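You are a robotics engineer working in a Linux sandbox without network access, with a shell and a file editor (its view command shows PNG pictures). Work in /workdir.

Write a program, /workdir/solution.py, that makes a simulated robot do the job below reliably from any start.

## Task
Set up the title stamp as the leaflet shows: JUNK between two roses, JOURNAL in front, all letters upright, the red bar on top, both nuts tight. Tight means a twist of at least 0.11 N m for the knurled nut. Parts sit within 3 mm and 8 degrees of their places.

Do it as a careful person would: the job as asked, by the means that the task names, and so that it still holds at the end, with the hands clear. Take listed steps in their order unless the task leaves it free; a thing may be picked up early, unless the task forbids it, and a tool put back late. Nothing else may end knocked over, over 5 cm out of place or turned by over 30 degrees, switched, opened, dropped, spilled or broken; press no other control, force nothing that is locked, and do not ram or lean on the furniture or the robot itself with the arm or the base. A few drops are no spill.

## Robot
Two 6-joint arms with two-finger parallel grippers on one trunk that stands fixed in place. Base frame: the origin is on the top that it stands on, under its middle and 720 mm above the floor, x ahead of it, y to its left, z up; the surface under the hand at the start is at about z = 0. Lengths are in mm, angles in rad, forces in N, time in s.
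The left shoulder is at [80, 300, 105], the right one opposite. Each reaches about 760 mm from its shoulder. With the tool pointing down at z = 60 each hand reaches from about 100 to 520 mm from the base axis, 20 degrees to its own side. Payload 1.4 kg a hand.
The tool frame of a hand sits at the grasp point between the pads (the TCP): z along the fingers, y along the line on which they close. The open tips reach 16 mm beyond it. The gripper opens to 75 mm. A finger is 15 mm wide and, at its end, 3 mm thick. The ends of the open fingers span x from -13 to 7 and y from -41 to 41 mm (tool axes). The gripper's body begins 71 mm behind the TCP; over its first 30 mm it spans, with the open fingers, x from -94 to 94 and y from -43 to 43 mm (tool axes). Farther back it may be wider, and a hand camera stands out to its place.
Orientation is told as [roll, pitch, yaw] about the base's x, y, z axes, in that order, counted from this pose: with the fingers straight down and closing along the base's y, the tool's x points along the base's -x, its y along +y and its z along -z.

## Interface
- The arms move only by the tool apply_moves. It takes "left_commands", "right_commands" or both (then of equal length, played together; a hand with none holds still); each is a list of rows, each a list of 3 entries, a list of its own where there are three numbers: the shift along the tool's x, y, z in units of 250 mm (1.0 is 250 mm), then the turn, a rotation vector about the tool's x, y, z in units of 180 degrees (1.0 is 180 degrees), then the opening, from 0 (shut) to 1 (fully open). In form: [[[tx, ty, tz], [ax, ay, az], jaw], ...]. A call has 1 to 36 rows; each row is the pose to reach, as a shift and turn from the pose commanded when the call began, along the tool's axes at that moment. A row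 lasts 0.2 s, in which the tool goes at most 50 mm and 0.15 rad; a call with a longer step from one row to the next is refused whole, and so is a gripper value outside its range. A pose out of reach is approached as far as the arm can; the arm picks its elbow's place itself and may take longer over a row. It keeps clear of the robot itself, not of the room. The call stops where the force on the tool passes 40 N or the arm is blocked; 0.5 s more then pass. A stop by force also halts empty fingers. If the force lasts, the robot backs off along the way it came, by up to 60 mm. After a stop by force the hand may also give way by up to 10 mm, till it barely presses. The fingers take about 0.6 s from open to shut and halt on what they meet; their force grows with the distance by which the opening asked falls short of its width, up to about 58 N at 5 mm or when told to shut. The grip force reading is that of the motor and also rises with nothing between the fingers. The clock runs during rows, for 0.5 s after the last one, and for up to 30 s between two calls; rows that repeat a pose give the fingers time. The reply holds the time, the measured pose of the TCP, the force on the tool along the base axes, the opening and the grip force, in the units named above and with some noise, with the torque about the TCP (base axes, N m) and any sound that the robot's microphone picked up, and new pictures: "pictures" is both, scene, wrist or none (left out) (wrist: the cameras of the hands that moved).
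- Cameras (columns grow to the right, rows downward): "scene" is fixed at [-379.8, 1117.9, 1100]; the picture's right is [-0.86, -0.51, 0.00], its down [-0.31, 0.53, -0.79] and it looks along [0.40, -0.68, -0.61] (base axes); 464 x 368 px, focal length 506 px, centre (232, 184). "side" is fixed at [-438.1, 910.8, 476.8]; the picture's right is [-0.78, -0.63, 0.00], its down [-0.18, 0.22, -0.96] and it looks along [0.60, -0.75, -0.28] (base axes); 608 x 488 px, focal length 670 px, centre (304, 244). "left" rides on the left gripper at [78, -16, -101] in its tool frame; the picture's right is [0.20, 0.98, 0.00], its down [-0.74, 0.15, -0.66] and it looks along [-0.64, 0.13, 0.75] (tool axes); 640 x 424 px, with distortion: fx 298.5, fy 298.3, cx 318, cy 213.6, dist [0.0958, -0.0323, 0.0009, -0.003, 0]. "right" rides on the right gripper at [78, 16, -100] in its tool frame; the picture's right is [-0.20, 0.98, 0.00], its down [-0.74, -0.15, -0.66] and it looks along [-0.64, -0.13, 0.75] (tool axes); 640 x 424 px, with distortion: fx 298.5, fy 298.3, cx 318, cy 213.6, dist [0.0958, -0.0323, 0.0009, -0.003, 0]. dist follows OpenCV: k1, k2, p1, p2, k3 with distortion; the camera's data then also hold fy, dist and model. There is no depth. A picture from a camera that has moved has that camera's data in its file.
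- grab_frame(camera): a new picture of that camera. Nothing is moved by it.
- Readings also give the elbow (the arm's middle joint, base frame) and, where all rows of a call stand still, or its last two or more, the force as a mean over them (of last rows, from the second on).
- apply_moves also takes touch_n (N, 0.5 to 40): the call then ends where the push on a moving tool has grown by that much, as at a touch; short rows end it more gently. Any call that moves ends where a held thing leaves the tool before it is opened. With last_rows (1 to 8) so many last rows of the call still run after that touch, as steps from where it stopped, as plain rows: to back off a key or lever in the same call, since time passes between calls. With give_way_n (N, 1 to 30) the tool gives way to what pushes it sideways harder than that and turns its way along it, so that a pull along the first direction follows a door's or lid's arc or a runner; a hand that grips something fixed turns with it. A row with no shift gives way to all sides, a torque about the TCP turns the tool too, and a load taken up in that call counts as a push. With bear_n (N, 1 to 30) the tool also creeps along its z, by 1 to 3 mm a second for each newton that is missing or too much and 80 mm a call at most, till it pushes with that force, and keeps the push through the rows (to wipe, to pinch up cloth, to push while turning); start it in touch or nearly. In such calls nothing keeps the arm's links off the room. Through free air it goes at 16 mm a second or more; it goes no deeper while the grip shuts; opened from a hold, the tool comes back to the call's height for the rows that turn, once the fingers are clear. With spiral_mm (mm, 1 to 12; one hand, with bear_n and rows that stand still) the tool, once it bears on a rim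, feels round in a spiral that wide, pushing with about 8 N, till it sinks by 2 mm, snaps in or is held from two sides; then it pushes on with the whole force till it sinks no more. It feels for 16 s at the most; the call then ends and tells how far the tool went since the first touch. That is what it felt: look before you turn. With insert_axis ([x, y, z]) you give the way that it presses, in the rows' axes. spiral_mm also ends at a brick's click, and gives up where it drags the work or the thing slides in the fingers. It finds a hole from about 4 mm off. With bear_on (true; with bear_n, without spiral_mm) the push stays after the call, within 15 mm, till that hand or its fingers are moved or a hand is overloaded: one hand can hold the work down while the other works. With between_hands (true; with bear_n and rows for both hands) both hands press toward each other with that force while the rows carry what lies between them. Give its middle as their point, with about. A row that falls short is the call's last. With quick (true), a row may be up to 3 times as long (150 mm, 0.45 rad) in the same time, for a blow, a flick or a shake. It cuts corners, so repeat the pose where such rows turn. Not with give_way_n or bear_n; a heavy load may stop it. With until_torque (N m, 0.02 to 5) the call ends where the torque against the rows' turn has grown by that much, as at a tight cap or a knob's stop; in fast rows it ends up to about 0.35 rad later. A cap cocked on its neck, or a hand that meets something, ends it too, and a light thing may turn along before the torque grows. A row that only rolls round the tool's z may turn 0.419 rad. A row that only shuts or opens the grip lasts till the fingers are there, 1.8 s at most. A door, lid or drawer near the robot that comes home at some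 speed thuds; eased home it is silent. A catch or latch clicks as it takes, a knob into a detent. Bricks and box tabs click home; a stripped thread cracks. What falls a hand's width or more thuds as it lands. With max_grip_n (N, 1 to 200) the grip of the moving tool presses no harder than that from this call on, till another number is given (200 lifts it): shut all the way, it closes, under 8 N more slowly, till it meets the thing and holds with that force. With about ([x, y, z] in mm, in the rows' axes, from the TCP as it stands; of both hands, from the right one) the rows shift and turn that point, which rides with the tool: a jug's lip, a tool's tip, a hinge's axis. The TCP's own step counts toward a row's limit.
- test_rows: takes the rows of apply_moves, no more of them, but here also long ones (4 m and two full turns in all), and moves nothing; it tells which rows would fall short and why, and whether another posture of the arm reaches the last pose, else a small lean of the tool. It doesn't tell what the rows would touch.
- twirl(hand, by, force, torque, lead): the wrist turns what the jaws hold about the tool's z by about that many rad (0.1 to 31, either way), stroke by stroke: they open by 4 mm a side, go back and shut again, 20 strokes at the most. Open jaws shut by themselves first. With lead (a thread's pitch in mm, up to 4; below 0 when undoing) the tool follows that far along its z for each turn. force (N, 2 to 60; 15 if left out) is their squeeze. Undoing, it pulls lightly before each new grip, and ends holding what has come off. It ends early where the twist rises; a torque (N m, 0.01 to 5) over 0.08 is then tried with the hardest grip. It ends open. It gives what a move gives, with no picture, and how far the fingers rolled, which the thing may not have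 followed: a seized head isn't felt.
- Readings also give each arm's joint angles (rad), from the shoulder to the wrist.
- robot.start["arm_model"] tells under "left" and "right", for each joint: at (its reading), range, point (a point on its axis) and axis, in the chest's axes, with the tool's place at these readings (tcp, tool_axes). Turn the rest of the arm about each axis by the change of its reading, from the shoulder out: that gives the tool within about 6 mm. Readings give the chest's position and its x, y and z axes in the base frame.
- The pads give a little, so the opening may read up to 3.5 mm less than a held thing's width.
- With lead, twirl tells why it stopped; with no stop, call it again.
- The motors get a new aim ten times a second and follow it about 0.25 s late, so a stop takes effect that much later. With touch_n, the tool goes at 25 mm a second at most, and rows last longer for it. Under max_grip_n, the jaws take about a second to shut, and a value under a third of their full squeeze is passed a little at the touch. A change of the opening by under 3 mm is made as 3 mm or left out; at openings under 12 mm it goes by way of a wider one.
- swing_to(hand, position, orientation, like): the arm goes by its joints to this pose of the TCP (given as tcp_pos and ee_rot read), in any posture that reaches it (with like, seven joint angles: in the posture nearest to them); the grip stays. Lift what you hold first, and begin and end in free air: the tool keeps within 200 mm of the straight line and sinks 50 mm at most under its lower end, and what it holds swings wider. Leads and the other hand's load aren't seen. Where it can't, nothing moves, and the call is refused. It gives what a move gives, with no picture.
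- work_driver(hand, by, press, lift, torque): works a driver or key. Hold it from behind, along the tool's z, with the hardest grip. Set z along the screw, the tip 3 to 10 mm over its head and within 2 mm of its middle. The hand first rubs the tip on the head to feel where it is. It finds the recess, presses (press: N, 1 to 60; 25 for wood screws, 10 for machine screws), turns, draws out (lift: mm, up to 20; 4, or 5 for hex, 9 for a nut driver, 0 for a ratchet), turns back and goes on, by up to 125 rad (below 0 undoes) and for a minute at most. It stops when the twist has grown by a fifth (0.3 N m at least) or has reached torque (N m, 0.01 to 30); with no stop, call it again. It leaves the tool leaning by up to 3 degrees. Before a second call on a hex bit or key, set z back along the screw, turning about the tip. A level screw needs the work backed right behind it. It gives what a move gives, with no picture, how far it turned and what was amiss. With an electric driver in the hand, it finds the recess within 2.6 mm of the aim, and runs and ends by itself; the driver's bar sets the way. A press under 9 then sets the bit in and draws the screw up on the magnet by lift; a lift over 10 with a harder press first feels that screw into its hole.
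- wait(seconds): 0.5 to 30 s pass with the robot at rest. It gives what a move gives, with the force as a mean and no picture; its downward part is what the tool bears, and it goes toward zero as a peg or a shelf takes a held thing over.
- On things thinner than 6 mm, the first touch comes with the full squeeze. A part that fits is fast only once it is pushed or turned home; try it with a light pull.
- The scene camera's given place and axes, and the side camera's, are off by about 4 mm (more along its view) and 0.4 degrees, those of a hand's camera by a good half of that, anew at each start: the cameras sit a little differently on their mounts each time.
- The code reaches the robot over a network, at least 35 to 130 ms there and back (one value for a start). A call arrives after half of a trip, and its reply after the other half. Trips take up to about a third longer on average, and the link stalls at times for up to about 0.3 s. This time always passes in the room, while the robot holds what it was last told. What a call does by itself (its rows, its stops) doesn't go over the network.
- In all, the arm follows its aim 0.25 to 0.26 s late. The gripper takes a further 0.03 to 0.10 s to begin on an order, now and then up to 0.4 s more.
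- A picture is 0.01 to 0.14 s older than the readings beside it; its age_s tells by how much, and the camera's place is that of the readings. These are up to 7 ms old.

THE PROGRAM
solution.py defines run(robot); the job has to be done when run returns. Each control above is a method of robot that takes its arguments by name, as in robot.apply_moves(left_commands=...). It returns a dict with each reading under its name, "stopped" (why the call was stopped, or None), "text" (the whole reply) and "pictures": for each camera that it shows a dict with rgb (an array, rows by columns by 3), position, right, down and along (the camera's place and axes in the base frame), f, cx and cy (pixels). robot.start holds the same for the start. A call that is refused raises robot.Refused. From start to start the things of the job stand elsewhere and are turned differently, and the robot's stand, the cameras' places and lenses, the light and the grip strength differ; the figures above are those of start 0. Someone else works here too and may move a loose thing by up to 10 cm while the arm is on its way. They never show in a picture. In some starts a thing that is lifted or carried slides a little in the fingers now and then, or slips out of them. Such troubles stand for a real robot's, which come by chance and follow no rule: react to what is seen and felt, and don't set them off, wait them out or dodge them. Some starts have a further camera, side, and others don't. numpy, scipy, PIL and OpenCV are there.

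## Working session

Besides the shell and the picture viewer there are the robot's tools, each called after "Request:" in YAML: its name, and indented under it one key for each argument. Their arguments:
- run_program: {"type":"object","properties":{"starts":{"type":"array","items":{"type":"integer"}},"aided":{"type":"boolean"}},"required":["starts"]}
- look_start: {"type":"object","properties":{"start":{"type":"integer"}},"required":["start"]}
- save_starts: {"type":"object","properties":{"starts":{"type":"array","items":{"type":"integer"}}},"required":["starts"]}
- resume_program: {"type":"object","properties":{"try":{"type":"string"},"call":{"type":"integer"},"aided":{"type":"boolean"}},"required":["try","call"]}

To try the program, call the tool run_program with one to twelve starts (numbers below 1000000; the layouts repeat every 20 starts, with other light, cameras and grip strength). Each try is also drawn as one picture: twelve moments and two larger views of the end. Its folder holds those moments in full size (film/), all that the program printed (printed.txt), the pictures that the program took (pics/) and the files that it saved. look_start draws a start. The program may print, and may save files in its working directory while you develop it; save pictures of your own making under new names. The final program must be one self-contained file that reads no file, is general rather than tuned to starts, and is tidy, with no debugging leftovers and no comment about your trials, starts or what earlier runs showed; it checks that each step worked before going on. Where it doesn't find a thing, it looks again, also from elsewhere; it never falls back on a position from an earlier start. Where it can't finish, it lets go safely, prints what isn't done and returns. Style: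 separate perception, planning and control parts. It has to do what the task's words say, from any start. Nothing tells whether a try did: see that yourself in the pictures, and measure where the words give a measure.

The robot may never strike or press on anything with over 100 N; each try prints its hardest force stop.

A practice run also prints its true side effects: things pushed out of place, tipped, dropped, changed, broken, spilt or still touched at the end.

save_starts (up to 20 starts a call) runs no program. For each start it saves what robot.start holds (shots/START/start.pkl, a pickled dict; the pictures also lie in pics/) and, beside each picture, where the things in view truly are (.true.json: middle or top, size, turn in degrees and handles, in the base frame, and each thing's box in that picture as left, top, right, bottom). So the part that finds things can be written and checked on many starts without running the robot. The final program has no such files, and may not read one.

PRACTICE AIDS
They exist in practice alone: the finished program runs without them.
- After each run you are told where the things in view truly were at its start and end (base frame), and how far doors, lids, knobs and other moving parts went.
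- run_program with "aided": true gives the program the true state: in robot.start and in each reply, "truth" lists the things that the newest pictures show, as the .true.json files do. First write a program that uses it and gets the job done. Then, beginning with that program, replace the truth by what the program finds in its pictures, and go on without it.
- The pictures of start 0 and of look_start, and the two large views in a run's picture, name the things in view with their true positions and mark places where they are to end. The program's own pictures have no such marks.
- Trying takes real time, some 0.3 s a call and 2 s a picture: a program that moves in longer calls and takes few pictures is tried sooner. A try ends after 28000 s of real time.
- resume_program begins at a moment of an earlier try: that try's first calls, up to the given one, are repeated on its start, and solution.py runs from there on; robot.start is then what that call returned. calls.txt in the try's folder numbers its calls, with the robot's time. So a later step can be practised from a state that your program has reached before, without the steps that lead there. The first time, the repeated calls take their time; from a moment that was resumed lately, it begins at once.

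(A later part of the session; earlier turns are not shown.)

```bash
cd /workdir && cat src/c_edges.py src/d_kit.py src/e_hand.py
```

```text
# ======================================================================================
# Perception: pictures and edge fitting
# ======================================================================================

# Kinds of edge, named after what lies inside: how the logarithms of red, green and blue change on
# the way out. A line is a light stroke on the mat; a crease may go either way.
LINE, CREASE, DARK, GREEN, WOOD, LIGHT, RED, BLUE = range(8)
EDGE_COLOUR = np.array([[0, 0, 0], [0, 0, 0], [.33, .34, .33], [0, -1, 1], [-.5, 0, .5],
                        [0, -1, 0], [-.5, .5, 0], [.5, 0, -.5]], np.float32)


def sample(image, pixels):
    """Bilinear samples of an image at an array of pixel positions."""
    count = pixels.size // 2
    grid = np.zeros((count // 512 + 1, 512, 2), np.float32)
    grid.reshape(-1, 2)[:count] = pixels.reshape(-1, 2)
    values = cv2.remap(image, grid, None, cv2.INTER_LINEAR, borderMode=cv2.BORDER_REPLICATE)
    return values.reshape((-1,) + image.shape[2:])[:count].reshape(pixels.shape[:-1] + image.shape[2:])


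class View:
    """One picture of a wrist camera. `read` is its pose by the motors, `camera` that in the kit frame."""

    def __init__(self, picture, side, reply):
        self.side, self.opening = side, reply[side + "_width"]
        self.angles = np.array(reply[side + "_joint angles"])
        self.image = picture["rgb"].astype(np.float32) / 255
        self.focal = np.array([picture["f"], picture.get("fy", picture["f"])])
        self.centre = np.array([picture["cx"], picture["cy"]])
        self.distortion = np.array(picture.get("dist", np.zeros(5)), float)
        axes = np.transpose([picture["right"], picture["down"], picture["along"]])
        self.read = pose(picture["position"], Rotation.from_matrix(axes).as_matrix())
        self.camera = self.read
        self.free = np.ones(self.image.shape[:2], np.uint8)
        self.fitted = False

    def pixels(self, points):
        """Pixel positions of points given in the camera's frame."""
        depth = np.maximum(points[..., 2], 1.0)
        x, y = points[..., 0] / depth, points[..., 1] / depth
        k1, k2, p1, p2, k3 = self.distortion
        r2 = np.minimum(x * x + y * y, 2.2)
        gain = 1 + r2 * (k1 + r2 * (k2 + r2 * k3))
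        bent = np.stack([x * gain + 2 * p1 * x * y + p2 * (r2 + 2 * x * x),
                         y * gain + 2 * p2 * x * y + p1 * (r2 + 2 * y * y)], -1)
        return bent * self.focal + self.centre

    def project(self, points):
        return self.pixels(carry(inverse(self.camera), points))

    def mask_hand(self, mount):
        """Marks the pixels that the hand itself covers; mount is the camera's pose in the tool frame."""
        self.free[:] = 1
        self.free[335:] = 0
        for sign in (1, -1):
            for upper, lower in zip(FINGER, FINGER[1:]):
                corners = [(x, sign * (self.opening / 2 + y), z) for z, far, thick in (upper, lower)
                           for x, y in ((FINGER_NEAR, 0), (FINGER_NEAR, thick), (far, 0), (far, thick / 2))]
                outline = np.round(self.pixels(carry(inverse(mount), corners))).astype(np.int32)
                cv2.fillConvexPoly(self.free, cv2.convexHull(outline), 0)
        self.free = cv2.erode(self.free, np.ones((5, 5)), borderValue=0)

    def shows(self, pixels):
        return sample(self.free, pixels) > 0

    def sees(self, points, obstacles=()):
        """Which points of the kit frame are in plain sight."""
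        points = np.asarray(points, float)
        seen = self.shows(self.project(points))
        for box in obstacles:
            seen &= ~box.hides(self.camera[:3, 3], points)
        return seen


def edge_line(start, end, outward, kind, piece=8.0, trim=1.5):
    """A straight edge as rows of: middle, half span, outward direction, kind."""
    start, end = np.array(start, float), np.array(end, float)
    length = np.linalg.norm(end - start)
    count = max(1, round((length - 2 * trim) / piece))
    along, half = (end - start) / length, (length - 2 * trim) / count / 2
    return [[*(start + along * (trim + (2 * i + 1) * half)), *(along * half), *outward, kind]
            for i in range(count)]


def edge_rectangle(x, y, z, half, kind, piece=8.0, trim=1.5):
    rows, (a, b) = [], half
    for sign in (1, -1):
        rows += edge_line((x + sign * a, y - b, z), (x + sign * a, y + b, z), (sign, 0, 0), kind, piece, trim)
        rows += edge_line((x - a, y + sign * b, z), (x + a, y + sign * b, z), (0, sign, 0), kind, piece, trim)
    return rows


def edge_circle(x, y, z, radius, kind, count=16):
    angles = np.arange(count) * 2 * np.pi / count
    return [[x + radius * c, y + radius * s, z, -0.12 * radius * s, 0.12 * radius * c, 0, c, s, 0, kind]
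            for c, s in zip(np.cos(angles), np.sin(angles))]


def moved_edges(edges, place):
    axes = place[:3, :3].T
    return np.c_[carry(place, edges[:, :3]), edges[:, 3:6] @ axes, edges[:, 6:9] @ axes, edges[:, 9]]


def facing(edges, eye):
    """Which edges belong to a side that is turned to the eye."""
    return ((eye - edges[:, :3]) * edges[:, 6:9]).sum(1) > 0


def slab_edges(top, depth, eye):
    """The edges of a flat part, from the outline of its top: toward the eye, the side shows too."""
    top = np.array(top)
    near = facing(top, eye)
    foot = top[near] - np.r_[0, 0, depth, np.zeros(7)]
    top[near, 9] = CREASE
    return np.r_[top, foot]


def block_edges(box, eye, kind, piece):
    """The edges of an unturned box that show from the eye; those on its outline are of this kind."""
    rows, axes = [], np.eye(3)
    for (i, j), signs in itertools.product(((0, 1), (0, 2), (1, 2)), itertools.product((1, -1), repeat=2)):
        normals = axes[[i, j]] * np.array(signs)[:, None]
        centre, along = box.middle[:3, 3] + normals.sum(0) * box.half, axes[3 - i - j] * box.half
        shown = normals @ (eye - centre) > 0
        if shown.any():
            rows += edge_line(centre - along, centre + along, normals.sum(0), CREASE if shown.all() else kind, piece)
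    return np.array(rows)


def cylinder_edges(radius, bottom, top, eye, chamfer=0.0, count=24, kind=CREASE):
    """The rims and outlines of an upright cylinder round the origin that show from the eye."""
    parts = []
    for z, sign in ((top, 1), (bottom, -1)):
        rim = np.array(edge_circle(0, 0, z - sign * chamfer / 2, radius - chamfer / 2, CREASE, count))
        parts.append(rim if (eye[2] - z) * sign > 0 else rim[facing(rim, eye)])
    bearing, opening = np.arctan2(eye[1], eye[0]), np.arccos(min(1.0, radius / np.hypot(*eye[:2])))
    for angle in (bearing + opening, bearing - opening):
        x, y = radius * np.cos(angle), radius * np.sin(angle)
        parts.append(edge_line((x, y, bottom), (x, y, top), (x / radius, y / radius, 0), kind, 2.0))
    return np.concatenate(parts)


def trace_edges(view, to_camera, edges, reach):
    """Searches across each edge: its normal in the picture, and the offsets and strengths of candidates."""
    middle, ahead, behind, outside = (view.pixels(carry(to_camera, edges[:, :3] + extra))
                                      for extra in (0, edges[:, 3:6], -edges[:, 3:6], 0.5 * edges[:, 6:9]))
    along = (ahead - behind) / 2
    normal = along[:, ::-1] * (-1, 1) / (np.linalg.norm(along, axis=1, keepdims=True) + 1e-9)
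    normal *= np.where(((outside - middle) * normal).sum(1) < 0, -1, 1)[:, None]
    step = 0.5
    offsets = np.arange(-reach - 3, reach + 3.01, step)
    strip = (middle[:, None, None] + offsets[:, None, None] * normal[:, None, None]
             + np.linspace(-0.9, 0.9, 9)[:, None] * along[:, None, None])
    profile = sample(view.image, strip).mean(2)
    level = ndimage.gaussian_filter1d(profile.mean(2), 2.0 / step, axis=1) + 0.06
    kinds = edges[:, 9].astype(int)
    grey = profile.mean(2)
    ridge = 4 * (-ndimage.gaussian_filter1d(grey, 1.0 / step, axis=1, order=2) / step
                 - np.abs(ndimage.gaussian_filter1d(grey, 2.0 / step, axis=1, order=1))) / step
    slope = np.sqrt((ndimage.gaussian_filter1d(profile, 0.7 / step, axis=1, order=1) ** 2).mean(2)) / step
    score = np.where(kinds[:, None] == LINE, ridge, slope)
    tint = np.einsum("nmc,nc->nm", np.log(profile + 0.04), EDGE_COLOUR[kinds])
    change = ndimage.gaussian_filter1d(tint, 1.0 / step, axis=1, order=1)[:, 1:-1] / step
    plausible = np.where(kinds[:, None] <= CREASE, 1, np.clip(change / 0.015, 0, 1))
    left, peak, right = score[:, :-2], score[:, 1:-1], score[:, 2:]
    found = (peak > left) & (peak >= right) & (peak > 0) & (np.abs(offsets[1:-1]) <= reach)
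    found &= view.shows(strip[:, 1:-1, 4])
    strength = np.where(found, plausible * peak / level[:, 1:-1], 0)
    place = offsets[1:-1] + 0.5 * step * (left - right) / np.minimum(left - 2 * peak + right, -1e-9)
    best = np.argsort(-strength, axis=1)[:, :2 + int(reach / 8)]
    strength, place = np.take_along_axis(strength, best, 1), np.take_along_axis(place, best, 1)
    strength = strength ** 2 / (strength ** 2 + 0.03 ** 2 + 0.3 * strength[:, :1] ** 2)
    return normal, np.where(strength > 0, place, 0), strength


class EdgeFit:
    """Finds the parameters at which a model's edges lie on those of one or more pictures.

    sights: for each picture its view, the edges that it should show, and the transform from a
    common frame to its camera's. place maps the parameters, which are zero at first and have the
    covariance `prior`, to the model's pose in that frame. `support` tells how well the edges were met.
    """
    CLUTTER = 0.08

    def __init__(self, sights, place, prior):
        self.place, self.prior = place, prior
        self.values, self.covariance = np.zeros(len(prior)), prior
        self.support, self.count, self.score = 0.0, 0, -np.inf
        reach = None
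        for _ in range(3):
            self.sights = [(view, edges[view.shows(view.pixels(carry(link @ place(self.values), edges[:, :3])))], link)
                           for view, edges, link in sights]
            self.edges = np.concatenate([edges for _, edges, _ in self.sights])
            if len(self.edges) < 3:
                return
            reach = self._improve(reach)
            if reach <= 3:
                break
            reach = max(3.0, reach / 4)

    def _pixels(self, values):
        place = self.place(values)
        return np.concatenate([view.pixels(carry(link @ place, edges[:, :3])) for view, edges, link in self.sights])

    def _improve(self, reach):
        steps, here = 1e-3 * np.sqrt(np.diag(self.prior)), self._pixels(self.values)
        motion = np.stack([self._pixels(self.values + d) - here for d in np.diag(steps)], -1) / steps
        first = reach is None
        if first:
            wander = np.sqrt(np.einsum("nai,ij,naj->na", motion, self.prior, motion).max(1))
            reach = float(np.clip(3 * np.median(wander), 4, 48))
        traces = [trace_edges(view, link @ self.place(self.values), edges, reach)
                  for view, edges, link in self.sights if len(edges)]
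        normal, places, strengths = map(np.concatenate, zip(*traces))
        jacobian = np.einsum("na,nai->ni", normal, motion)
        blur = max(0.8, reach / 9) if first else max(0.8, reach / 4)
        guesses = np.zeros((1, len(steps)))
        if first:
            guesses = self._guesses(jacobian, places, strengths, reach, blur)
        information = np.linalg.inv(self.prior)
        for sigma in np.r_[np.geomspace(blur, max(0.5, blur / 3), 9), [max(0.5, blur / 3)] * 2]:
            misses = (guesses @ jacobian.T)[:, :, None] - places
            match = strengths * np.exp(-0.5 * (misses / sigma) ** 2)
            total = match.sum(2)
            weights = match / (total + self.CLUTTER)[:, :, None] * np.sqrt(strengths) / sigma ** 2
            normal_matrix = (jacobian.T * weights.sum(2)[:, None]) @ jacobian + information
            pull = (weights * places).sum(2) @ jacobian - information @ self.values
            ends = guesses + self.values
            scores = np.log1p(total / self.CLUTTER).sum(1) - 0.5 * ((ends @ information) * ends).sum(1)
            guesses = np.linalg.solve(normal_matrix, pull[:, :, None])[:, :, 0]
        best = scores.argmax()
        self.values = self.values + guesses[best]
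        self.covariance = np.linalg.inv(normal_matrix[best])
        self.met = total[best] > 0.2
        self.support, self.count, self.score = self.met.mean(), int(self.met.sum()), scores[best]
        return reach

    def _guesses(self, jacobian, places, strengths, reach, blur):
        """The most promising of many draws from the prior."""
        offsets = np.arange(-reach, reach + 0.1, 0.5)
        bumps = strengths[:, None] * np.exp(-0.5 * ((offsets[:, None] - places[:, None]) / (1.3 * blur)) ** 2)
        table = np.pad(np.log1p(bumps.max(2) / (3 * self.CLUTTER)), ((0, 0), (1, 1))).astype(np.float32)
        draws = np.random.default_rng(0).standard_normal((int(250 * reach), len(self.prior)))
        draws[0] = 0
        guesses = draws @ np.linalg.cholesky(self.prior).T
        some = np.arange(0, len(table), 1 + len(table) // 350)
        columns = np.clip((guesses @ jacobian[some].T + reach) * 2 + 1.5, 0, table.shape[1] - 1).astype(int)
        scores = table[some, columns].sum(1) - 0.25 * (draws ** 2).sum(1)
        return guesses[np.argsort(-scores)[:int(6 + reach)]]


# ======================================================================================
# Perception: where the camera is
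# ======================================================================================

TABLE = Box.standing(0, 0, (900, 900), 0, -50)
MAT = Box.standing(np.mean(MAT_X), 0, (np.ptp(MAT_X) / 2, MAT_Y[1]), MAT_Z, -50)
EASEL = Box(pose((EASEL_X, 0, 0)) @ turned((0, EASEL_LEAN, 0)) @ pose((50, 0, 150)), (50, 230, 190))
STUD_BOXES = [Box.standing(0, y, (radius, radius), top) for y in (STUD_Y, -STUD_Y)
              for radius, top in ((SHOULDER_R, SHOULDER_Z), (THREAD_R, STUD_Z))]
FIXED_BOXES = (STUD_BOXES + [Box.standing(0, 0, HOLDER_HALF, HOLDER_Z)] + [Box.standing(*block) for block in BLOCKS]
               + [Box.standing(x, y, RACK_HALF, RACK_Z) for x, y in RACKS])
GROUND = [TABLE, MAT]


def grid_edges():
    rows = []
    for x, y in itertools.product(GRID_X, GRID_Y):
        if x + 20 < MAT_X[1]:
            rows += edge_line((x, y, MAT_Z), (x + 20, y, MAT_Z), (0, 1, 0), LINE, 20)
        if y + 20 < MAT_Y[1]:
            rows += edge_line((x, y, MAT_Z), (x, y + 20, MAT_Z), (1, 0, 0), LINE, 20)
    return np.array(rows)


GRID_EDGES = grid_edges()


def kit_edges(view, holder, obstacles, with_grid=True):
    """The edges of the mat, the holder and the racks that the view should show."""
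    eye = view.camera[:3, 3]
    parts = [edge_rectangle(np.mean(MAT_X), 0, MAT_Z, (np.ptp(MAT_X) / 2, MAT_Y[1]), BLUE, 14)]
    parts.append(moved_edges(holder.edges(eye), holder.pose))
    parts += [slab_edges(edge_rectangle(x, y, RACK_Z, RACK_HALF, WOOD), RACK_Z - MAT_Z, eye) for x, y in RACKS]
    edges = np.concatenate(parts + [GRID_EDGES] * with_grid)
    edges = edges[np.linalg.norm(edges[:, :3] - eye, axis=1) < 2.0 * eye[2]]
    edges = edges[view.sees(edges[:, :3])]
    seen = np.ones(len(edges), bool)
    for end in (1, -1):
        seen &= view.sees(edges[:, :3] + end * edges[:, 3:6], FIXED_BOXES + list(obstacles))
    return edges[seen]


def fit_camera(view, prior, holder, obstacles, with_grid=True):
    """Moves view.camera, known to within the covariance `prior`, to where the picture was taken."""
    start = view.camera
    sight = view, kit_edges(view, holder, obstacles, with_grid), np.eye(4)
    fit = EdgeFit([sight], lambda x: inverse(nudged(start, x)), prior)
    view.camera = nudged(start, fit.values)
    return fit


def colour_tints(image):
    """How blue and how green each pixel is, whatever its brightness."""
    red, green, blue = np.moveaxis(image + 0.03, -1, 0)
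    return np.stack([(blue - red) / (blue + red), 2 * (2 * green - red - blue) / (red + green + blue)], -1)


def find_kit(view):
    """Rough poses of the kit in the frame of the readings, by its colours; the best comes first."""
    cell, half = 2.5, 120
    centre = view.read[:2, 3] + 140 * view.read[:2, 2] / np.linalg.norm(view.read[:2, 2])
    steps = np.arange(-half, half + 1) * cell
    ground = np.stack(np.broadcast_arrays(centre[0] + steps[:, None], centre[1] + steps, 14.0), -1)
    pixels = view.pixels(carry(inverse(view.read), ground))
    valid = view.shows(pixels) & (np.linalg.norm(ground - view.read[:3, 3], axis=-1) < 1.8 * view.read[2, 3])
    tints = colour_tints(sample(cv2.GaussianBlur(view.image, (0, 0), 1.2), pixels))
    tints = np.clip(tints - np.median(tints[valid], 0), -0.5, 0.5)
    tints = ((tints - tints[valid].mean(0)) * valid[..., None]).astype(np.float32)
    found = []
    across = np.arange(-half - 100, half + 101) * cell, np.arange(-half - 200, half + 201) * cell
    for yaw in np.radians(np.arange(-24, 25, 3)):
        x = np.abs(np.cos(yaw) * across[0][:, None] + np.sin(yaw) * across[1] - np.mean(MAT_X))
        y = np.abs(np.cos(yaw) * across[1] - np.sin(yaw) * across[0][:, None])
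        along = np.cos(yaw) * across[0][:, None] + np.sin(yaw) * across[1]
        drawing = np.zeros(x.shape + (2,), np.float32) + np.float32((-0.3, 0))
        drawing[(x < np.ptp(MAT_X) / 2) & (y < MAT_Y[1])] = (0.3, 0)
        drawing[(np.abs(along) < HOLDER_HALF[0]) & (y < HOLDER_HALF[1])] = (0.05, 0.6)
        for rack_x, rack_y in RACKS:
            drawing[(np.abs(along - rack_x) < RACK_HALF[0]) & (np.abs(y - abs(rack_y)) < RACK_HALF[1])] = (-0.3, 0)
        _, score, _, (column, row) = cv2.minMaxLoc(cv2.matchTemplate(drawing, tints, cv2.TM_CCORR))
        place = centre - cell * np.array([row - 100, column - 200])
        found.append((score, level_pose(*place, 0, yaw)))
    return [kit for _, kit in sorted(found, key=lambda entry: -entry[0])]


class Tracker:
    """Kalman filter for how one arm's readings differ from the truth.

    Its state: the kit's pose, each joint's offset and how that changes with the joint's angle,
    the camera's offset on its mount, and each joint's play, which is forgotten as the joint moves.
    """
    KIT, OFFSET, SLOPE, MOUNT, PLAY = (slice(6 * i, 6 * i + 6) for i in range(5))
    PLAY_SPREAD = np.radians([0.2, 0.15, 0.15, 0.2, 0.2, 0.3])

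    def __init__(self, kinematics, kit):
        self.kinematics, self.kit = kinematics, kit
        self.angles = self.middle = kinematics.rest
        self.state = np.zeros(30)
        self.covariance = np.diag(np.r_[np.diag(spread((25, 25, 3), (0.3, 0.3, 4))), np.radians([1.5] * 6) ** 2,
                                        [0.008 ** 2] * 6, np.diag(spread(2.5, 0.3)), self.PLAY_SPREAD ** 2])

    def correct(self, read, angles, state=None):
        """The true pose, in the kit frame, of something on the hand with this pose by the readings."""
        state = self.state if state is None else state
        error = state[self.OFFSET] + state[self.SLOPE] * (angles - self.middle) + state[self.PLAY]
        bend = self.kinematics.forward(angles + error) @ inverse(self.kinematics.forward(angles))
        return inverse(nudged(self.kit, state[self.KIT])) @ bend @ read

    def camera(self, read, angles, state=None):
        state = self.state if state is None else state
        return self.correct(read, angles, state) @ nudged(np.eye(4), state[self.MOUNT])

    def readings_for(self, camera, nominal):
        """The joint readings at which the camera has this pose, and their margin to the limits."""
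        state = self.state
        tool = nudged(self.kit, state[self.KIT]) @ camera @ inverse(nominal @ nudged(np.eye(4), state[self.MOUNT]))
        angles = self.kinematics.solve(tool)
        if angles is None:
            return None, -1.0
        angles = angles - state[self.OFFSET] - state[self.SLOPE] * (angles - self.middle) - state[self.PLAY]
        return angles, self.kinematics.margin(angles)

    def _linearised(self, read, angles):
        guess = self.camera(read, angles)
        columns = [twist_to(guess, self.camera(read, angles, self.state + d)) for d in 1e-4 * np.eye(30)]
        return guess, np.transpose(columns) / 1e-4

    def predict(self, read, angles):
        """The camera's likely pose at these readings, and its covariance."""
        keep = np.ones(30)
        keep[self.PLAY] = 0.8 * np.exp(-np.abs(angles - self.angles) / 0.03)
        self.state, self.angles = self.state * keep, angles
        self.covariance = self.covariance * np.outer(keep, keep)
        self.covariance[self.PLAY, self.PLAY] += np.diag((1 - keep[self.PLAY] ** 2) * self.PLAY_SPREAD ** 2)
        guess, jacobian = self._linearised(read, angles)
        return guess, jacobian @ self.covariance @ jacobian.T

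    def learn(self, read, angles, camera, noise):
        before = self.state
        for _ in range(2):
            guess, jacobian = self._linearised(read, angles)
            gain = self.covariance @ jacobian.T @ np.linalg.inv(jacobian @ self.covariance @ jacobian.T + noise)
            self.state = before + gain @ (twist_to(guess, camera) + jacobian @ (self.state - before))
        self.covariance = self.covariance - gain @ jacobian @ self.covariance
        self.covariance = (self.covariance + self.covariance.T) / 2


def lock_on(view, kinematics):
    """A tracker from a first view of the holder, or None if the kit isn't found in it."""
    best = None
    for kit in find_kit(view)[:3]:
        view.camera = inverse(kit) @ view.read
        lever = np.eye(6)
        lever[:3, 3:] = np.cross(np.eye(3), view.camera[:3, :3] @ (0, 0.3, -1) * view.camera[2, 3]).T
        fit = fit_camera(view, lever @ spread((4, 4, 7), (2.5, 2.5, 1.5)) @ lever.T, Holder(), [], with_grid=False)
        if fit.count and (best is None or fit.score > best[0].score):
            best = fit, kit, view.camera
    if best is None:
        return None
    fit, kit, view.camera = best
    pockets = fit.met[fit.edges[:, 9] == DARK]
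    if fit.support < 0.6 or pockets.sum() < 30 or pockets.mean() < 0.7:
        return None
    fit = fit_camera(view, spread(2, 0.6), Holder(), [])
    tracker = Tracker(kinematics, kit)
    angles = view.angles[kinematics.joints]
    tracker.predict(view.read, angles)
    tracker.learn(view.read, angles, view.camera, 4 * fit.covariance + spread(0.1, 0.03))
    view.fitted = True
    return tracker


def locate(view, tracker, holder, obstacles):
    """Sets view.camera from the readings and the picture; view.fitted tells if the picture helped."""
    angles = view.angles[tracker.kinematics.joints]
    guess, covariance = tracker.predict(view.read, angles)
    view.camera = guess
    fit = fit_camera(view, 2 * covariance + spread(0.5, 0.15), holder, obstacles)
    view.fitted = fit.count >= 30 and fit.support >= 0.35
    if view.fitted:
        tracker.learn(view.read, angles, view.camera, 4 * fit.covariance + spread(0.1, 0.03))
    else:
        view.camera = guess
    return fit


def finger_edges(opening):
    """The outlines of the two open fingers in the tool frame."""
    rows = []
    for sign in (1, -1):
        def point(x, y, z):
            return x, sign * (opening / 2 + y), z
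        rows += edge_line(point(6.3, 3.4, 13), point(6.3, 7.5, -10), (0, sign, 0), CREASE, 4, 0)
        rows += edge_line(point(6.5, 10.2, -18), point(6.5, 22.8, -48), (0, sign, 0), CREASE, 5, 0)
        rows += edge_line(point(-13.5, 0, 6), point(-57.3, 2.9, -42), (0, -sign, 0), CREASE, 6, 0)
        rows += edge_line(point(7.0, 0.7, 14.7), point(7.0, 1.9, 14.7), (0, 0, 1), CREASE, 0.4, 0)
    return np.array(rows)


def measure_mount(view, nominal):
    """How the camera is off its nominal place on the hand, from the open fingers; None if unclear."""
    view.free[:] = 1
    sight = view, finger_edges(view.opening), np.eye(4)
    fit = EdgeFit([sight], lambda x: inverse(nominal @ nudged(np.eye(4), x)), spread((2, 2, 3.5), 0.25))
    return fit.values if fit.support > 0.75 else None
```

```bash
cd /workdir && cat src/f_labels.py src/g_things.py
```

```text
# ======================================================================================
# Perception: the labels
# ======================================================================================

def arc(x, y, width, height, start, end):
    angles = np.radians(np.linspace(start, end, 14))
    return list(zip(x + width * np.cos(angles), y + height * np.sin(angles)))


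# The strokes of each letter on its label, to the right and upward from the middle.
STROKES = {
    "A": [[(-4.2, -5), (0, 6), (4.2, -5)], [(-2.3, -1.1), (2.3, -1.1)]],
    "E": [[(3.2, 4.6), (-2.8, 4.6), (-2.8, -3.4), (3.3, -3.4)], [(-2.8, 0.6), (2.8, 0.6)]],
    "J": [[(-0.4, 4.6), (2.1, 4.6)] + arc(-0.25, -1.3, 2.35, 2.2, 0, -160)],
    "K": [[(-3.1, 6), (-3.1, -5)], [(-2.5, -0.4), (3.7, 6)], [(-0.7, 1.1), (4.5, -5)]],
    "L": [[(-2.4, 6), (-2.4, -3.4), (3.1, -3.4)]],
    "M": [[(-3.9, -5), (-3.9, 5.3), (-3.2, 5.3), (0, -4.2), (3.2, 5.3), (3.9, 5.3), (3.9, -5)]],
    "N": [[(-3.2, -5), (-3.2, 5.3), (-2.7, 5.3), (2.7, -4.2), (3.2, -4.2), (3.2, 6)]],
    "O": [arc(0, 0.55, 3.7, 4.0, 0, 180) + arc(0, 0.55, 3.7, 4.0, 180, 360)],
    "R": [[(-3.2, -5), (-3.2, 4.6)] + arc(1.0, 2.4, 2.2, 2.2, 90, -90) + [(-3.2, 0.2)], [(0.7, 0.2), (4, -5)]],
    "S": [arc(0, 2.6, 2.8, 2.1, 20, 255) + arc(0, -1.5, 3.0, 2.1, 75, -165)],
    "U": [[(-3.15, 6)] + arc(0, -0.8, 3.15, 2.7, 180, 360) + [(3.15, 6)]],
}
LABEL_STEPS = np.linspace(6.25, -6.25, 26)
LABEL_GRID = np.stack(np.broadcast_arrays(LABEL_STEPS[:, None], LABEL_STEPS, 0.0), -1).reshape(-1, 3)
SMOOTH = np.linalg.qr(np.float32([LABEL_GRID[:, 0] ** i * LABEL_GRID[:, 1] ** j
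                                  for i in range(3) for j in range(3 - i)]).T)[0]


def draw_label(glyph):
    """A label as it reads upright, with a white margin of 4 mm, at two pixels to the mm."""
    scale, size = 16, 336
    canvas = np.full((size, size, 3), 255, np.uint8)

    def pixel(x, y):
        return round(size / 2 - 0.5 + scale * x), round(size / 2 - 0.5 - scale * y)

    if glyph == "*":
        pink, pale = (225, 130, 165), (240, 195, 215)
        discs = [(x, y, 2.8, pink) for x, y in ((2.9, 0), (-2.9, 0), (0, 2.9), (0, -2.9))]
        for x, y, radius, colour in discs + [(0, 0, 3.5, pale), (0, 0, 2.2, pink), (0, 0, 1.0, pale)]:
            cv2.circle(canvas, pixel(x, y), round(radius * scale), colour, -1)
    else:
        strokes = [np.array([pixel(*point) for point in stroke]) for stroke in STROKES[glyph]]
        cv2.polylines(canvas, strokes, False, (70, 66, 60), round(1.8 * scale))
        canvas[:pixel(0, 5.4)[1]] = canvas[pixel(0, -4.3)[1]:] = 255
        cv2.rectangle(canvas, pixel(-5, -5.3), pixel(5, -6.3), (190, 80, 75), -1)
    blurred = cv2.GaussianBlur(np.float32(canvas / 255), (0, 0), 0.4 * scale)
    return cv2.resize(blurred, (size // 8,) * 2, interpolation=cv2.INTER_AREA)


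def ink(colours, cell):
    """How much darker than the paper round it each pixel is, and how red, whatever the shading."""
    grey = colours @ np.float32((0.3, 0.5, 0.2)) + 0.01
    disc = cv2.getStructuringElement(cv2.MORPH_ELLIPSE, (int(3.5 / cell) | 1,) * 2)
    paper = cv2.morphologyEx(grey, cv2.MORPH_CLOSE, disc)
    return np.stack([paper - grey, 0.7 * (colours[..., 0] - 1.05 * colours[..., 1])], -1) / paper[..., None]


def label_features(patches):
    """Patches of ink on LABEL_GRID as unit vectors without their smooth part; faint ones come out shorter."""
    layers = np.swapaxes(patches, 1, 2).reshape(-1, len(SMOOTH))
    vectors = (layers - layers @ SMOOTH @ SMOOTH.T).reshape(len(patches), -1)
    return vectors / np.maximum(np.linalg.norm(vectors, axis=1, keepdims=True), 0.25)


def label_templates(glyph):
    """The label's features at each quarter turn that looks different."""
    upright = ink(draw_label(glyph), 0.5)[8:-8, 8:-8]
    return label_features(np.array([np.rot90(upright, quarter).reshape(-1, 2)
                                    for quarter in range(1 if glyph == "*" else 4)]))


TEMPLATES = {glyph: label_templates(glyph) for glyph in [*STROKES, "*"]}


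class Label:
    """A label as read in one picture. The x axis of its pose points to the letter's top."""

    def __init__(self, view, glyph, place, score):
        self.glyph, self.pose, self.score, self.margin = glyph, place, score, 0.0
        paper = np.percentile(sample(view.image, view.project(carry(place, LABEL_GRID))), 80, axis=0)
        strip = [[(x, y, 0) for y in np.linspace(-4, 4, 9)] for x in (-5.4, -5.8, -6.2)]
        red, green, blue = (sample(view.image, view.project(carry(place, strip))).mean(1) / (paper + 1e-3)).T
        self.underline = (red - green - 1.5 * np.abs(green - blue)).max()

    def merit(self):
        """The match, with a bonus for a red line under a letter that reads the same upside down."""
        return self.score + (self.glyph in "NOS") * np.clip(2 * self.underline, -0.05, 0.05)

    def is_clear(self):
        return self.score > (0.7 if self.glyph == "*" else 0.8) and self.margin > 0.06


class LabelReader:
    """Reads a label that lies in the plane of the pose `guess`, within `span` of its origin."""
    CELL = 0.25

    def __init__(self, view, guess, span):
        self.view, self.guess, self.shifts = view, guess, np.arange(-span, span + 0.1)
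        self.half = int((span + 12) / self.CELL)
        steps = np.arange(-self.half, self.half + 1) * self.CELL
        plane = carry(guess, np.stack(np.broadcast_arrays(steps, steps[:, None], 0.0), -1))
        self.ink = ink(cv2.GaussianBlur(sample(view.image, view.project(plane)), (0, 0), 0.8), self.CELL)

    def _search(self, middle, shifts, turns, templates):
        """For each template, the best of these places round the middle, and its score."""
        trials = middle + np.array(list(itertools.product(shifts, shifts, turns)))
        cos, sin = np.cos(trials[:, 2:]), np.sin(trials[:, 2:])
        x, y = LABEL_GRID[:, 0], LABEL_GRID[:, 1]
        pixels = np.stack([trials[:, :1] + cos * x - sin * y, trials[:, 1:2] + sin * x + cos * y], -1)
        scores = label_features(sample(self.ink, pixels / self.CELL + self.half)) @ templates.T
        return trials[scores.argmax(0)], scores.max(0)

    def _refine(self, glyph, quarter, place):
        for shift, turn in ((0.6, 0.12), (0.3, 0.06), (0.15, 0.03), (0.07, 0.015)):
            (place,), (score,) = self._search(place, (-shift, 0, shift), (-turn, 0, turn), TEMPLATES[glyph][[quarter]])
        return Label(self.view, glyph, self.guess @ level_pose(*place[:2], 0, place[2] + quarter * np.pi / 2), score)

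    def is_washed_out(self):
        """Whether glare has turned the place plain white."""
        colours = sample(self.view.image, self.view.project(carry(self.guess, LABEL_GRID)))
        return np.percentile(colours.mean(1), 25) > 0.8

    def follow(self, glyph):
        """The best match of a label that is known to stand about upright."""
        (place,), _ = self._search(0, self.shifts, np.radians([-12, 0, 12]), TEMPLATES[glyph][:1])
        return self._refine(glyph, 0, place)

    def read(self):
        """The best reading among all glyphs and turns."""
        names = [(glyph, quarter) for glyph, turns in TEMPLATES.items() for quarter in range(len(turns))]
        places, scores = self._search(0, self.shifts, np.radians(np.arange(-30, 46, 15)),
                                      np.concatenate(list(TEMPLATES.values())))
        entries = np.argsort(-scores)[:3 if scores.max() > 0.55 else 1]
        best, *others = sorted((self._refine(*names[i], places[i]) for i in entries), key=lambda label: -label.merit())
        rivals = [other for other in others if other.glyph != best.glyph or other.pose[:3, 0] @ best.pose[:3, 0] < 0.7]
        if rivals:
            best.margin = best.merit() - rivals[0].merit()
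        return best


def plan_view(view, z, reach, cell=1.0):
    """The picture laid onto a level plane of the kit frame: its points, colours and which are seen."""
    eye = view.camera[:3, 3]
    middle = np.clip(eye[0], *MAT_X)
    xs = np.arange(max(middle - reach, MAT_X[0] - 90), min(middle + reach, MAT_X[1] + 10), cell)
    ys = np.arange(eye[1] - reach, eye[1] + reach, cell)
    points = np.stack(np.broadcast_arrays(xs[:, None], ys, float(z)), -1)
    pixels = view.project(points)
    seen = view.shows(pixels) & (np.linalg.norm(points[..., :2] - eye[:2], axis=-1) < reach)
    return points, sample(view.image, pixels), seen


def find_labels(view, z=LABEL_Z):
    """All labels that a picture shows clearly on stamps that stand with their tops at this height."""
    points, colours, seen = plan_view(view, z, 1.3 * (view.camera[2, 3] - z))
    whole = cv2.erode(seen.astype(np.uint8), np.ones((13, 13)), borderValue=0) > 0
    pale = colours.min(2)
    paper = cv2.morphologyEx(pale, cv2.MORPH_CLOSE, np.ones((5, 5)))
    inside = cv2.blur(paper, (11, 11))
    around = (23 ** 2 * cv2.blur(paper, (23, 23)) - 15 ** 2 * cv2.blur(paper, (15, 15))) / (23 ** 2 - 15 ** 2)
    likeness = (cv2.blur(paper - pale, (11, 11)) + 0.03) * np.maximum(inside - around, 0) * inside
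    likeness = cv2.GaussianBlur(likeness * whole, (0, 0), 1.0)
    peaks = np.argwhere((likeness == cv2.dilate(likeness, np.ones((13, 13)))) & whole)
    labels = []
    for row, column in sorted(peaks.tolist(), key=lambda peak: -likeness[tuple(peak)])[:15]:
        label = LabelReader(view, pose(points[row, column]), 4).read()
        if label.is_clear() and view.sees(carry(label.pose, LABEL_GRID[::5])).mean() > 0.95:
            labels.append(label)
    return labels


# ======================================================================================
# Perception: following the loose things
# ======================================================================================

class Thing:
    """A loose thing. Its frame is centred on its top, with z out of it.

    MIDDLE: the middle of the part that is gripped. UPRIGHT: the tilt up to which it stands as it should.
    """
    MIDDLE, UPRIGHT = (0, 0, 0), np.radians(8)

    def __init__(self, place):
        self.pose = place

    def moved_to(self, place):
        twin = copy.copy(self)
        twin.pose = place
        return twin

    def middle(self):
        return carry(self.pose, self.MIDDLE)

    def is_upright(self):
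        return tilt_of(self.pose) < self.UPRIGHT

    def may_be(self, other):
        return type(other) is type(self)

    def inherit(self, former):
        """Takes over what no picture shows from the entry that it had before it went missing."""

    def squared(self, grip):
        """Its pose in the tool frame once the pads have pressed it straight between them."""
        return self._centred(grip, aligning(grip[:3, 2], grip[:3, 2] * (1, 0, 1)))

    def _centred(self, grip, turn):
        grip = nudged(grip, np.r_[0, 0, 0, turn])
        grip[1, 3] -= carry(grip, self.MIDDLE)[1]
        return grip

    def _adopt(self, fit, count, support=0.6):
        good = fit.count >= count and fit.support >= support
        if good:
            self.pose = fit.pose
        return good

    def locate(self, view, obstacles):
        """Corrects the pose from a picture; False if the thing isn't about where it was."""
        fit = fit_thing([view], self, pose(self.middle()), spread((0.8, 0.8, 0.2), (0.2, 0.2, 1.5)),
                        lambda _, points: view.sees(points, obstacles))
        return self._adopt(fit, 12, 0.45)


class Stamp(Thing):
    """Its x points to the letter's top. The glyph is None while the label hasn't been read."""
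    MIDDLE = (0, 0, -STAMP_LENGTH / 2)

    def __init__(self, place, glyph=None):
        super().__init__(place)
        self.glyph = glyph

    def __str__(self):
        return {None: "stamp", "*": "rose stamp"}.get(self.glyph, f"stamp {self.glyph}")

    def boxes(self):
        return [Box(self.pose @ pose(self.MIDDLE), (STAMP_HALF, STAMP_HALF, STAMP_LENGTH / 2))]

    @staticmethod
    def edges(eye):
        """The edges that show from a point of its own frame."""
        joint = RUBBER_THICK - STAMP_LENGTH
        wood = Box.standing(0, 0, (STAMP_HALF,) * 2, 0, joint)
        rubber = Box.standing(0, 0, (RUBBER_HALF,) * 2, joint, -STAMP_LENGTH)
        upper, lower = block_edges(wood, eye, CREASE, 3.0), block_edges(rubber, eye, RED, 3.0)
        upper[upper[:, 2] < joint + 0.1, 9] = LIGHT
        lower = lower[(lower[:, 2] < 0.1 - STAMP_LENGTH) & ~wood.hides(eye, lower[:, :3])]
        return np.concatenate([upper[~rubber.hides(eye, upper[:, :3])], lower])

    def may_be(self, other):
        return super().may_be(other) and (self.glyph == other.glyph or None in (self.glyph, other.glyph))

    def squared(self, grip):
        across = np.abs(grip[1, :3]).argmax()
        return self._centred(grip, aligning(grip[:3, across], (0, grip[1, across], 0)))

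    def locate(self, view, obstacles):
        if self.glyph is None:
            return super().locate(view, obstacles)
        reader = LabelReader(view, self.pose, 5)
        label = reader.follow(self.glyph)
        if label.score > max(0.55, reader.read().score - 0.1):
            self.pose = label.pose
            return True
        prior = spread((1, 1, 0.01), (0.01, 0.01, 1))
        return reader.is_washed_out() and self._adopt(fit_lying([view], self, prior, obstacles), 18)

    def follow(self, view, tool, obstacles):
        """Corrects the pose if the picture shows that the stamp has slid along itself in the fingers."""
        if self.glyph is None:
            return
        label = LabelReader(view, self.pose, 7).follow(self.glyph)
        eye = view.camera[:3, 3]
        (slide, _), gap = nearest_approach(self.pose[:3, 3], self.pose[:3, 2], eye, label.pose[:3, 3] - eye)
        if label.score > 0.6 and gap < 1.5 and abs(slide) > 1.2:
            self.pose = self.pose @ pose((0, 0, slide))


class Bar(Thing):
    """Its frame is centred on the plate's top, with y along it."""
    MIDDLE, UPRIGHT = (0, 0, np.mean(KNOB_Z)), np.radians(30)

    def __str__(self):
        return "pressure bar"

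    def boxes(self):
        return [Box(self.pose @ pose((0, 0, -BAR_THICK / 2)), (*BAR_HALF, BAR_THICK / 2)),
                Box(self.pose @ pose((0, 0, KNOB_Z[1] / 2)), (KNOB_R, KNOB_R, KNOB_Z[1] / 2))]

    @staticmethod
    def edges(eye):
        plate, post = Bar(np.eye(4)).boxes()
        face = 0 if eye[2] > 0 else -BAR_THICK
        holes = [row for y in (STUD_Y, -STUD_Y) for row in edge_circle(0, y, face, BAR_HOLE_R, CREASE, 10)]
        flat = np.concatenate([block_edges(plate, eye, RED, 7.0), holes])
        knob = cylinder_edges(KNOB_R, *KNOB_Z, eye, 1.4)
        return np.concatenate([flat[~post.hides(eye, flat[:, :3])], knob[~plate.hides(eye, knob[:, :3])]])

    def locate(self, view, obstacles):
        return self._adopt(fit_lying([view], self, spread(2.5, (1.5, 4, 1.2)), obstacles), 45)

    def follow(self, view, tool, obstacles):
        """Corrects the pose for how the bar has slid or swung in the fingers."""
        prior = spread((0.7, 0.1, 2), (0.3, 4, 3))
        self._adopt(fit_held(view, tool, self, prior, obstacles), 35)


class Nut(Thing):
    """Both its faces look alike, but its thread takes only with the right one on top."""
    MIDDLE = (0, 0, -NUT_HEIGHT / 2)

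    def __str__(self):
        return "knurled nut"

    def boxes(self):
        turns = (self.pose @ level_pose(*self.MIDDLE, yaw) for yaw in np.arange(4) * np.pi / 4)
        return [Box(middle, (0.95 * NUT_R, 0.4 * NUT_R, NUT_HEIGHT / 2)) for middle in turns]

    def turned_over(self):
        """The pose that looks the same, with the other face on top."""
        return self.pose @ pose((0, 0, -NUT_HEIGHT)) @ turned((0, np.pi, 0))

    def inherit(self, former):
        if np.linalg.norm(self.middle() - former.middle()) < 15 and self.pose[:3, 2] @ former.pose[:3, 2] < -0.7:
            self.pose = self.turned_over()

    @staticmethod
    def edges(eye):
        faces = [z for z, sign in ((0, 1), (-NUT_HEIGHT, -1)) if (eye[2] - z) * sign > 0]
        holes = [edge_circle(0, 0, z, NUT_HOLE_R, DARK, 14) for z in faces]
        return np.concatenate([cylinder_edges(NUT_R, -NUT_HEIGHT, 0, eye, 0.8, 32)] + holes)

    def locate(self, view, obstacles):
        if not self.is_upright():
            return super().locate(view, obstacles)
        return self._adopt(fit_lying([view], self, spread((2, 2, 0.01), 0.01), obstacles), 20, 0.55)

    def locate_on_stud(self, view, doubt):
        """Like locate, for a nut on its stud whose height is known to within `doubt`."""
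        return self._adopt(fit_lying([view], self, spread((0.6, 0.6, doubt), 0.1), []), 20, 0.45)

    def follow(self, view, tool, obstacles):
        """Corrects the pose if the picture shows that the nut has slid or swung in the fingers."""
        fit = fit_held(view, tool, self, spread((0.2, 0.2, 3), (0.5, 7, 0.5)), obstacles)
        if abs(fit.values[2]) > 1.8 or abs(fit.values[4]) > np.radians(8):
            self._adopt(fit, 22, 0.45)


class Holder(Thing):
    """Its frame lies on the table. It has a little play between its cleats."""

    def __init__(self):
        super().__init__(np.eye(4))

    @staticmethod
    def edges(eye):
        outline = slab_edges(edge_rectangle(0, 0, HOLDER_Z, HOLDER_HALF, GREEN, 6), HOLDER_Z - MAT_Z, eye)
        pockets = [edge_rectangle(x, y, HOLDER_Z, (POCKET_HALF,) * 2, DARK, 6, 2) for _, x, y in POCKETS]
        return np.concatenate([outline] + pockets)

    def locate(self, view, obstacles):
        fit = fit_lying([view], self, spread((0.4, 0.4, 0.001), (0.001, 0.001, 0.2)), FIXED_BOXES + obstacles)
        ends = np.array([(0, STUD_Y, 0), (0, -STUD_Y, 0)])
        return np.abs(carry(fit.pose, ends) - ends).max() < HOLDER_PLAY and self._adopt(fit, 25, 0.5)


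class Stud(Thing):
    """The threaded end of one of the holder's studs. Its frame lies on the table."""

    @staticmethod
    def edges(eye):
        return cylinder_edges(THREAD_R, BAR_SEATED_Z, STUD_Z, eye, 0.6, 14)

    def locate(self, view, obstacles):
        in_sight = view.sees([carry(self.pose, (0, 0, STUD_Z + 3))], obstacles).all()
        return in_sight and self._adopt(fit_lying([view], self, spread((0.8, 0.8, 0.001), 0.001), obstacles), 16)


def boxes_of(things):
    return [box for thing in things for box in thing.boxes()]


def fit_thing(views, thing, pivot, prior, visible):
    """Fits a thing's pose to the pictures, moving it about the pose `pivot` and along its axes.

    visible(view, points) tells which points of the kit frame can be seen. The fit's `pose` is the result.
    """
    sights, arm = [], inverse(pivot) @ thing.pose
    for view in views:
        edges = thing.edges(carry(inverse(thing.pose), view.camera[:3, 3]))
        sights.append((view, edges[visible(view, carry(thing.pose, edges[:, :3]))], inverse(view.camera) @ pivot))
    fit = EdgeFit(sights, lambda x: nudged(np.eye(4), x) @ arm, prior)
    fit.pose = pivot @ fit.place(fit.values)
    return fit


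def fit_lying(views, thing, prior, obstacles):
    """Fits the pose of a thing that isn't held; the prior is in its own axes."""
    return fit_thing(views, thing, thing.pose @ pose(thing.MIDDLE), prior,
                     lambda view, points: view.sees(points, obstacles))


def fit_held(view, tool, thing, prior, obstacles):
    """Fits the pose of the thing between the fingers; the prior is in the tool's axes."""
    heights, far, thick = np.transpose(FINGER[::-1])

    def visible(_, points):
        eye = view.camera[:3, 3]
        rays = points[:, None] + np.linspace(0.005, 0.6, 60)[:, None] * (eye - points)[:, None]
        x, y, z = np.moveaxis(carry(inverse(tool), rays), -1, 0)
        y = np.abs(y) - view.opening / 2 - 0.5
        in_finger = ((z < heights[-1]) & (x < FINGER_NEAR) & (x > np.interp(z, heights, far))
                     & (y > 0) & (y < np.interp(z, heights, thick)))
        seen = ~in_finger.any(1)
        for box in obstacles:
            seen &= ~Box(box.middle, box.half + 0.7).hides(eye, points)
        return seen

    unmasked = copy.copy(view)
    unmasked.free = np.ones_like(view.free)
    return fit_thing([unmasked], thing, tool @ pose((0, 0, 10)), prior, visible)
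```

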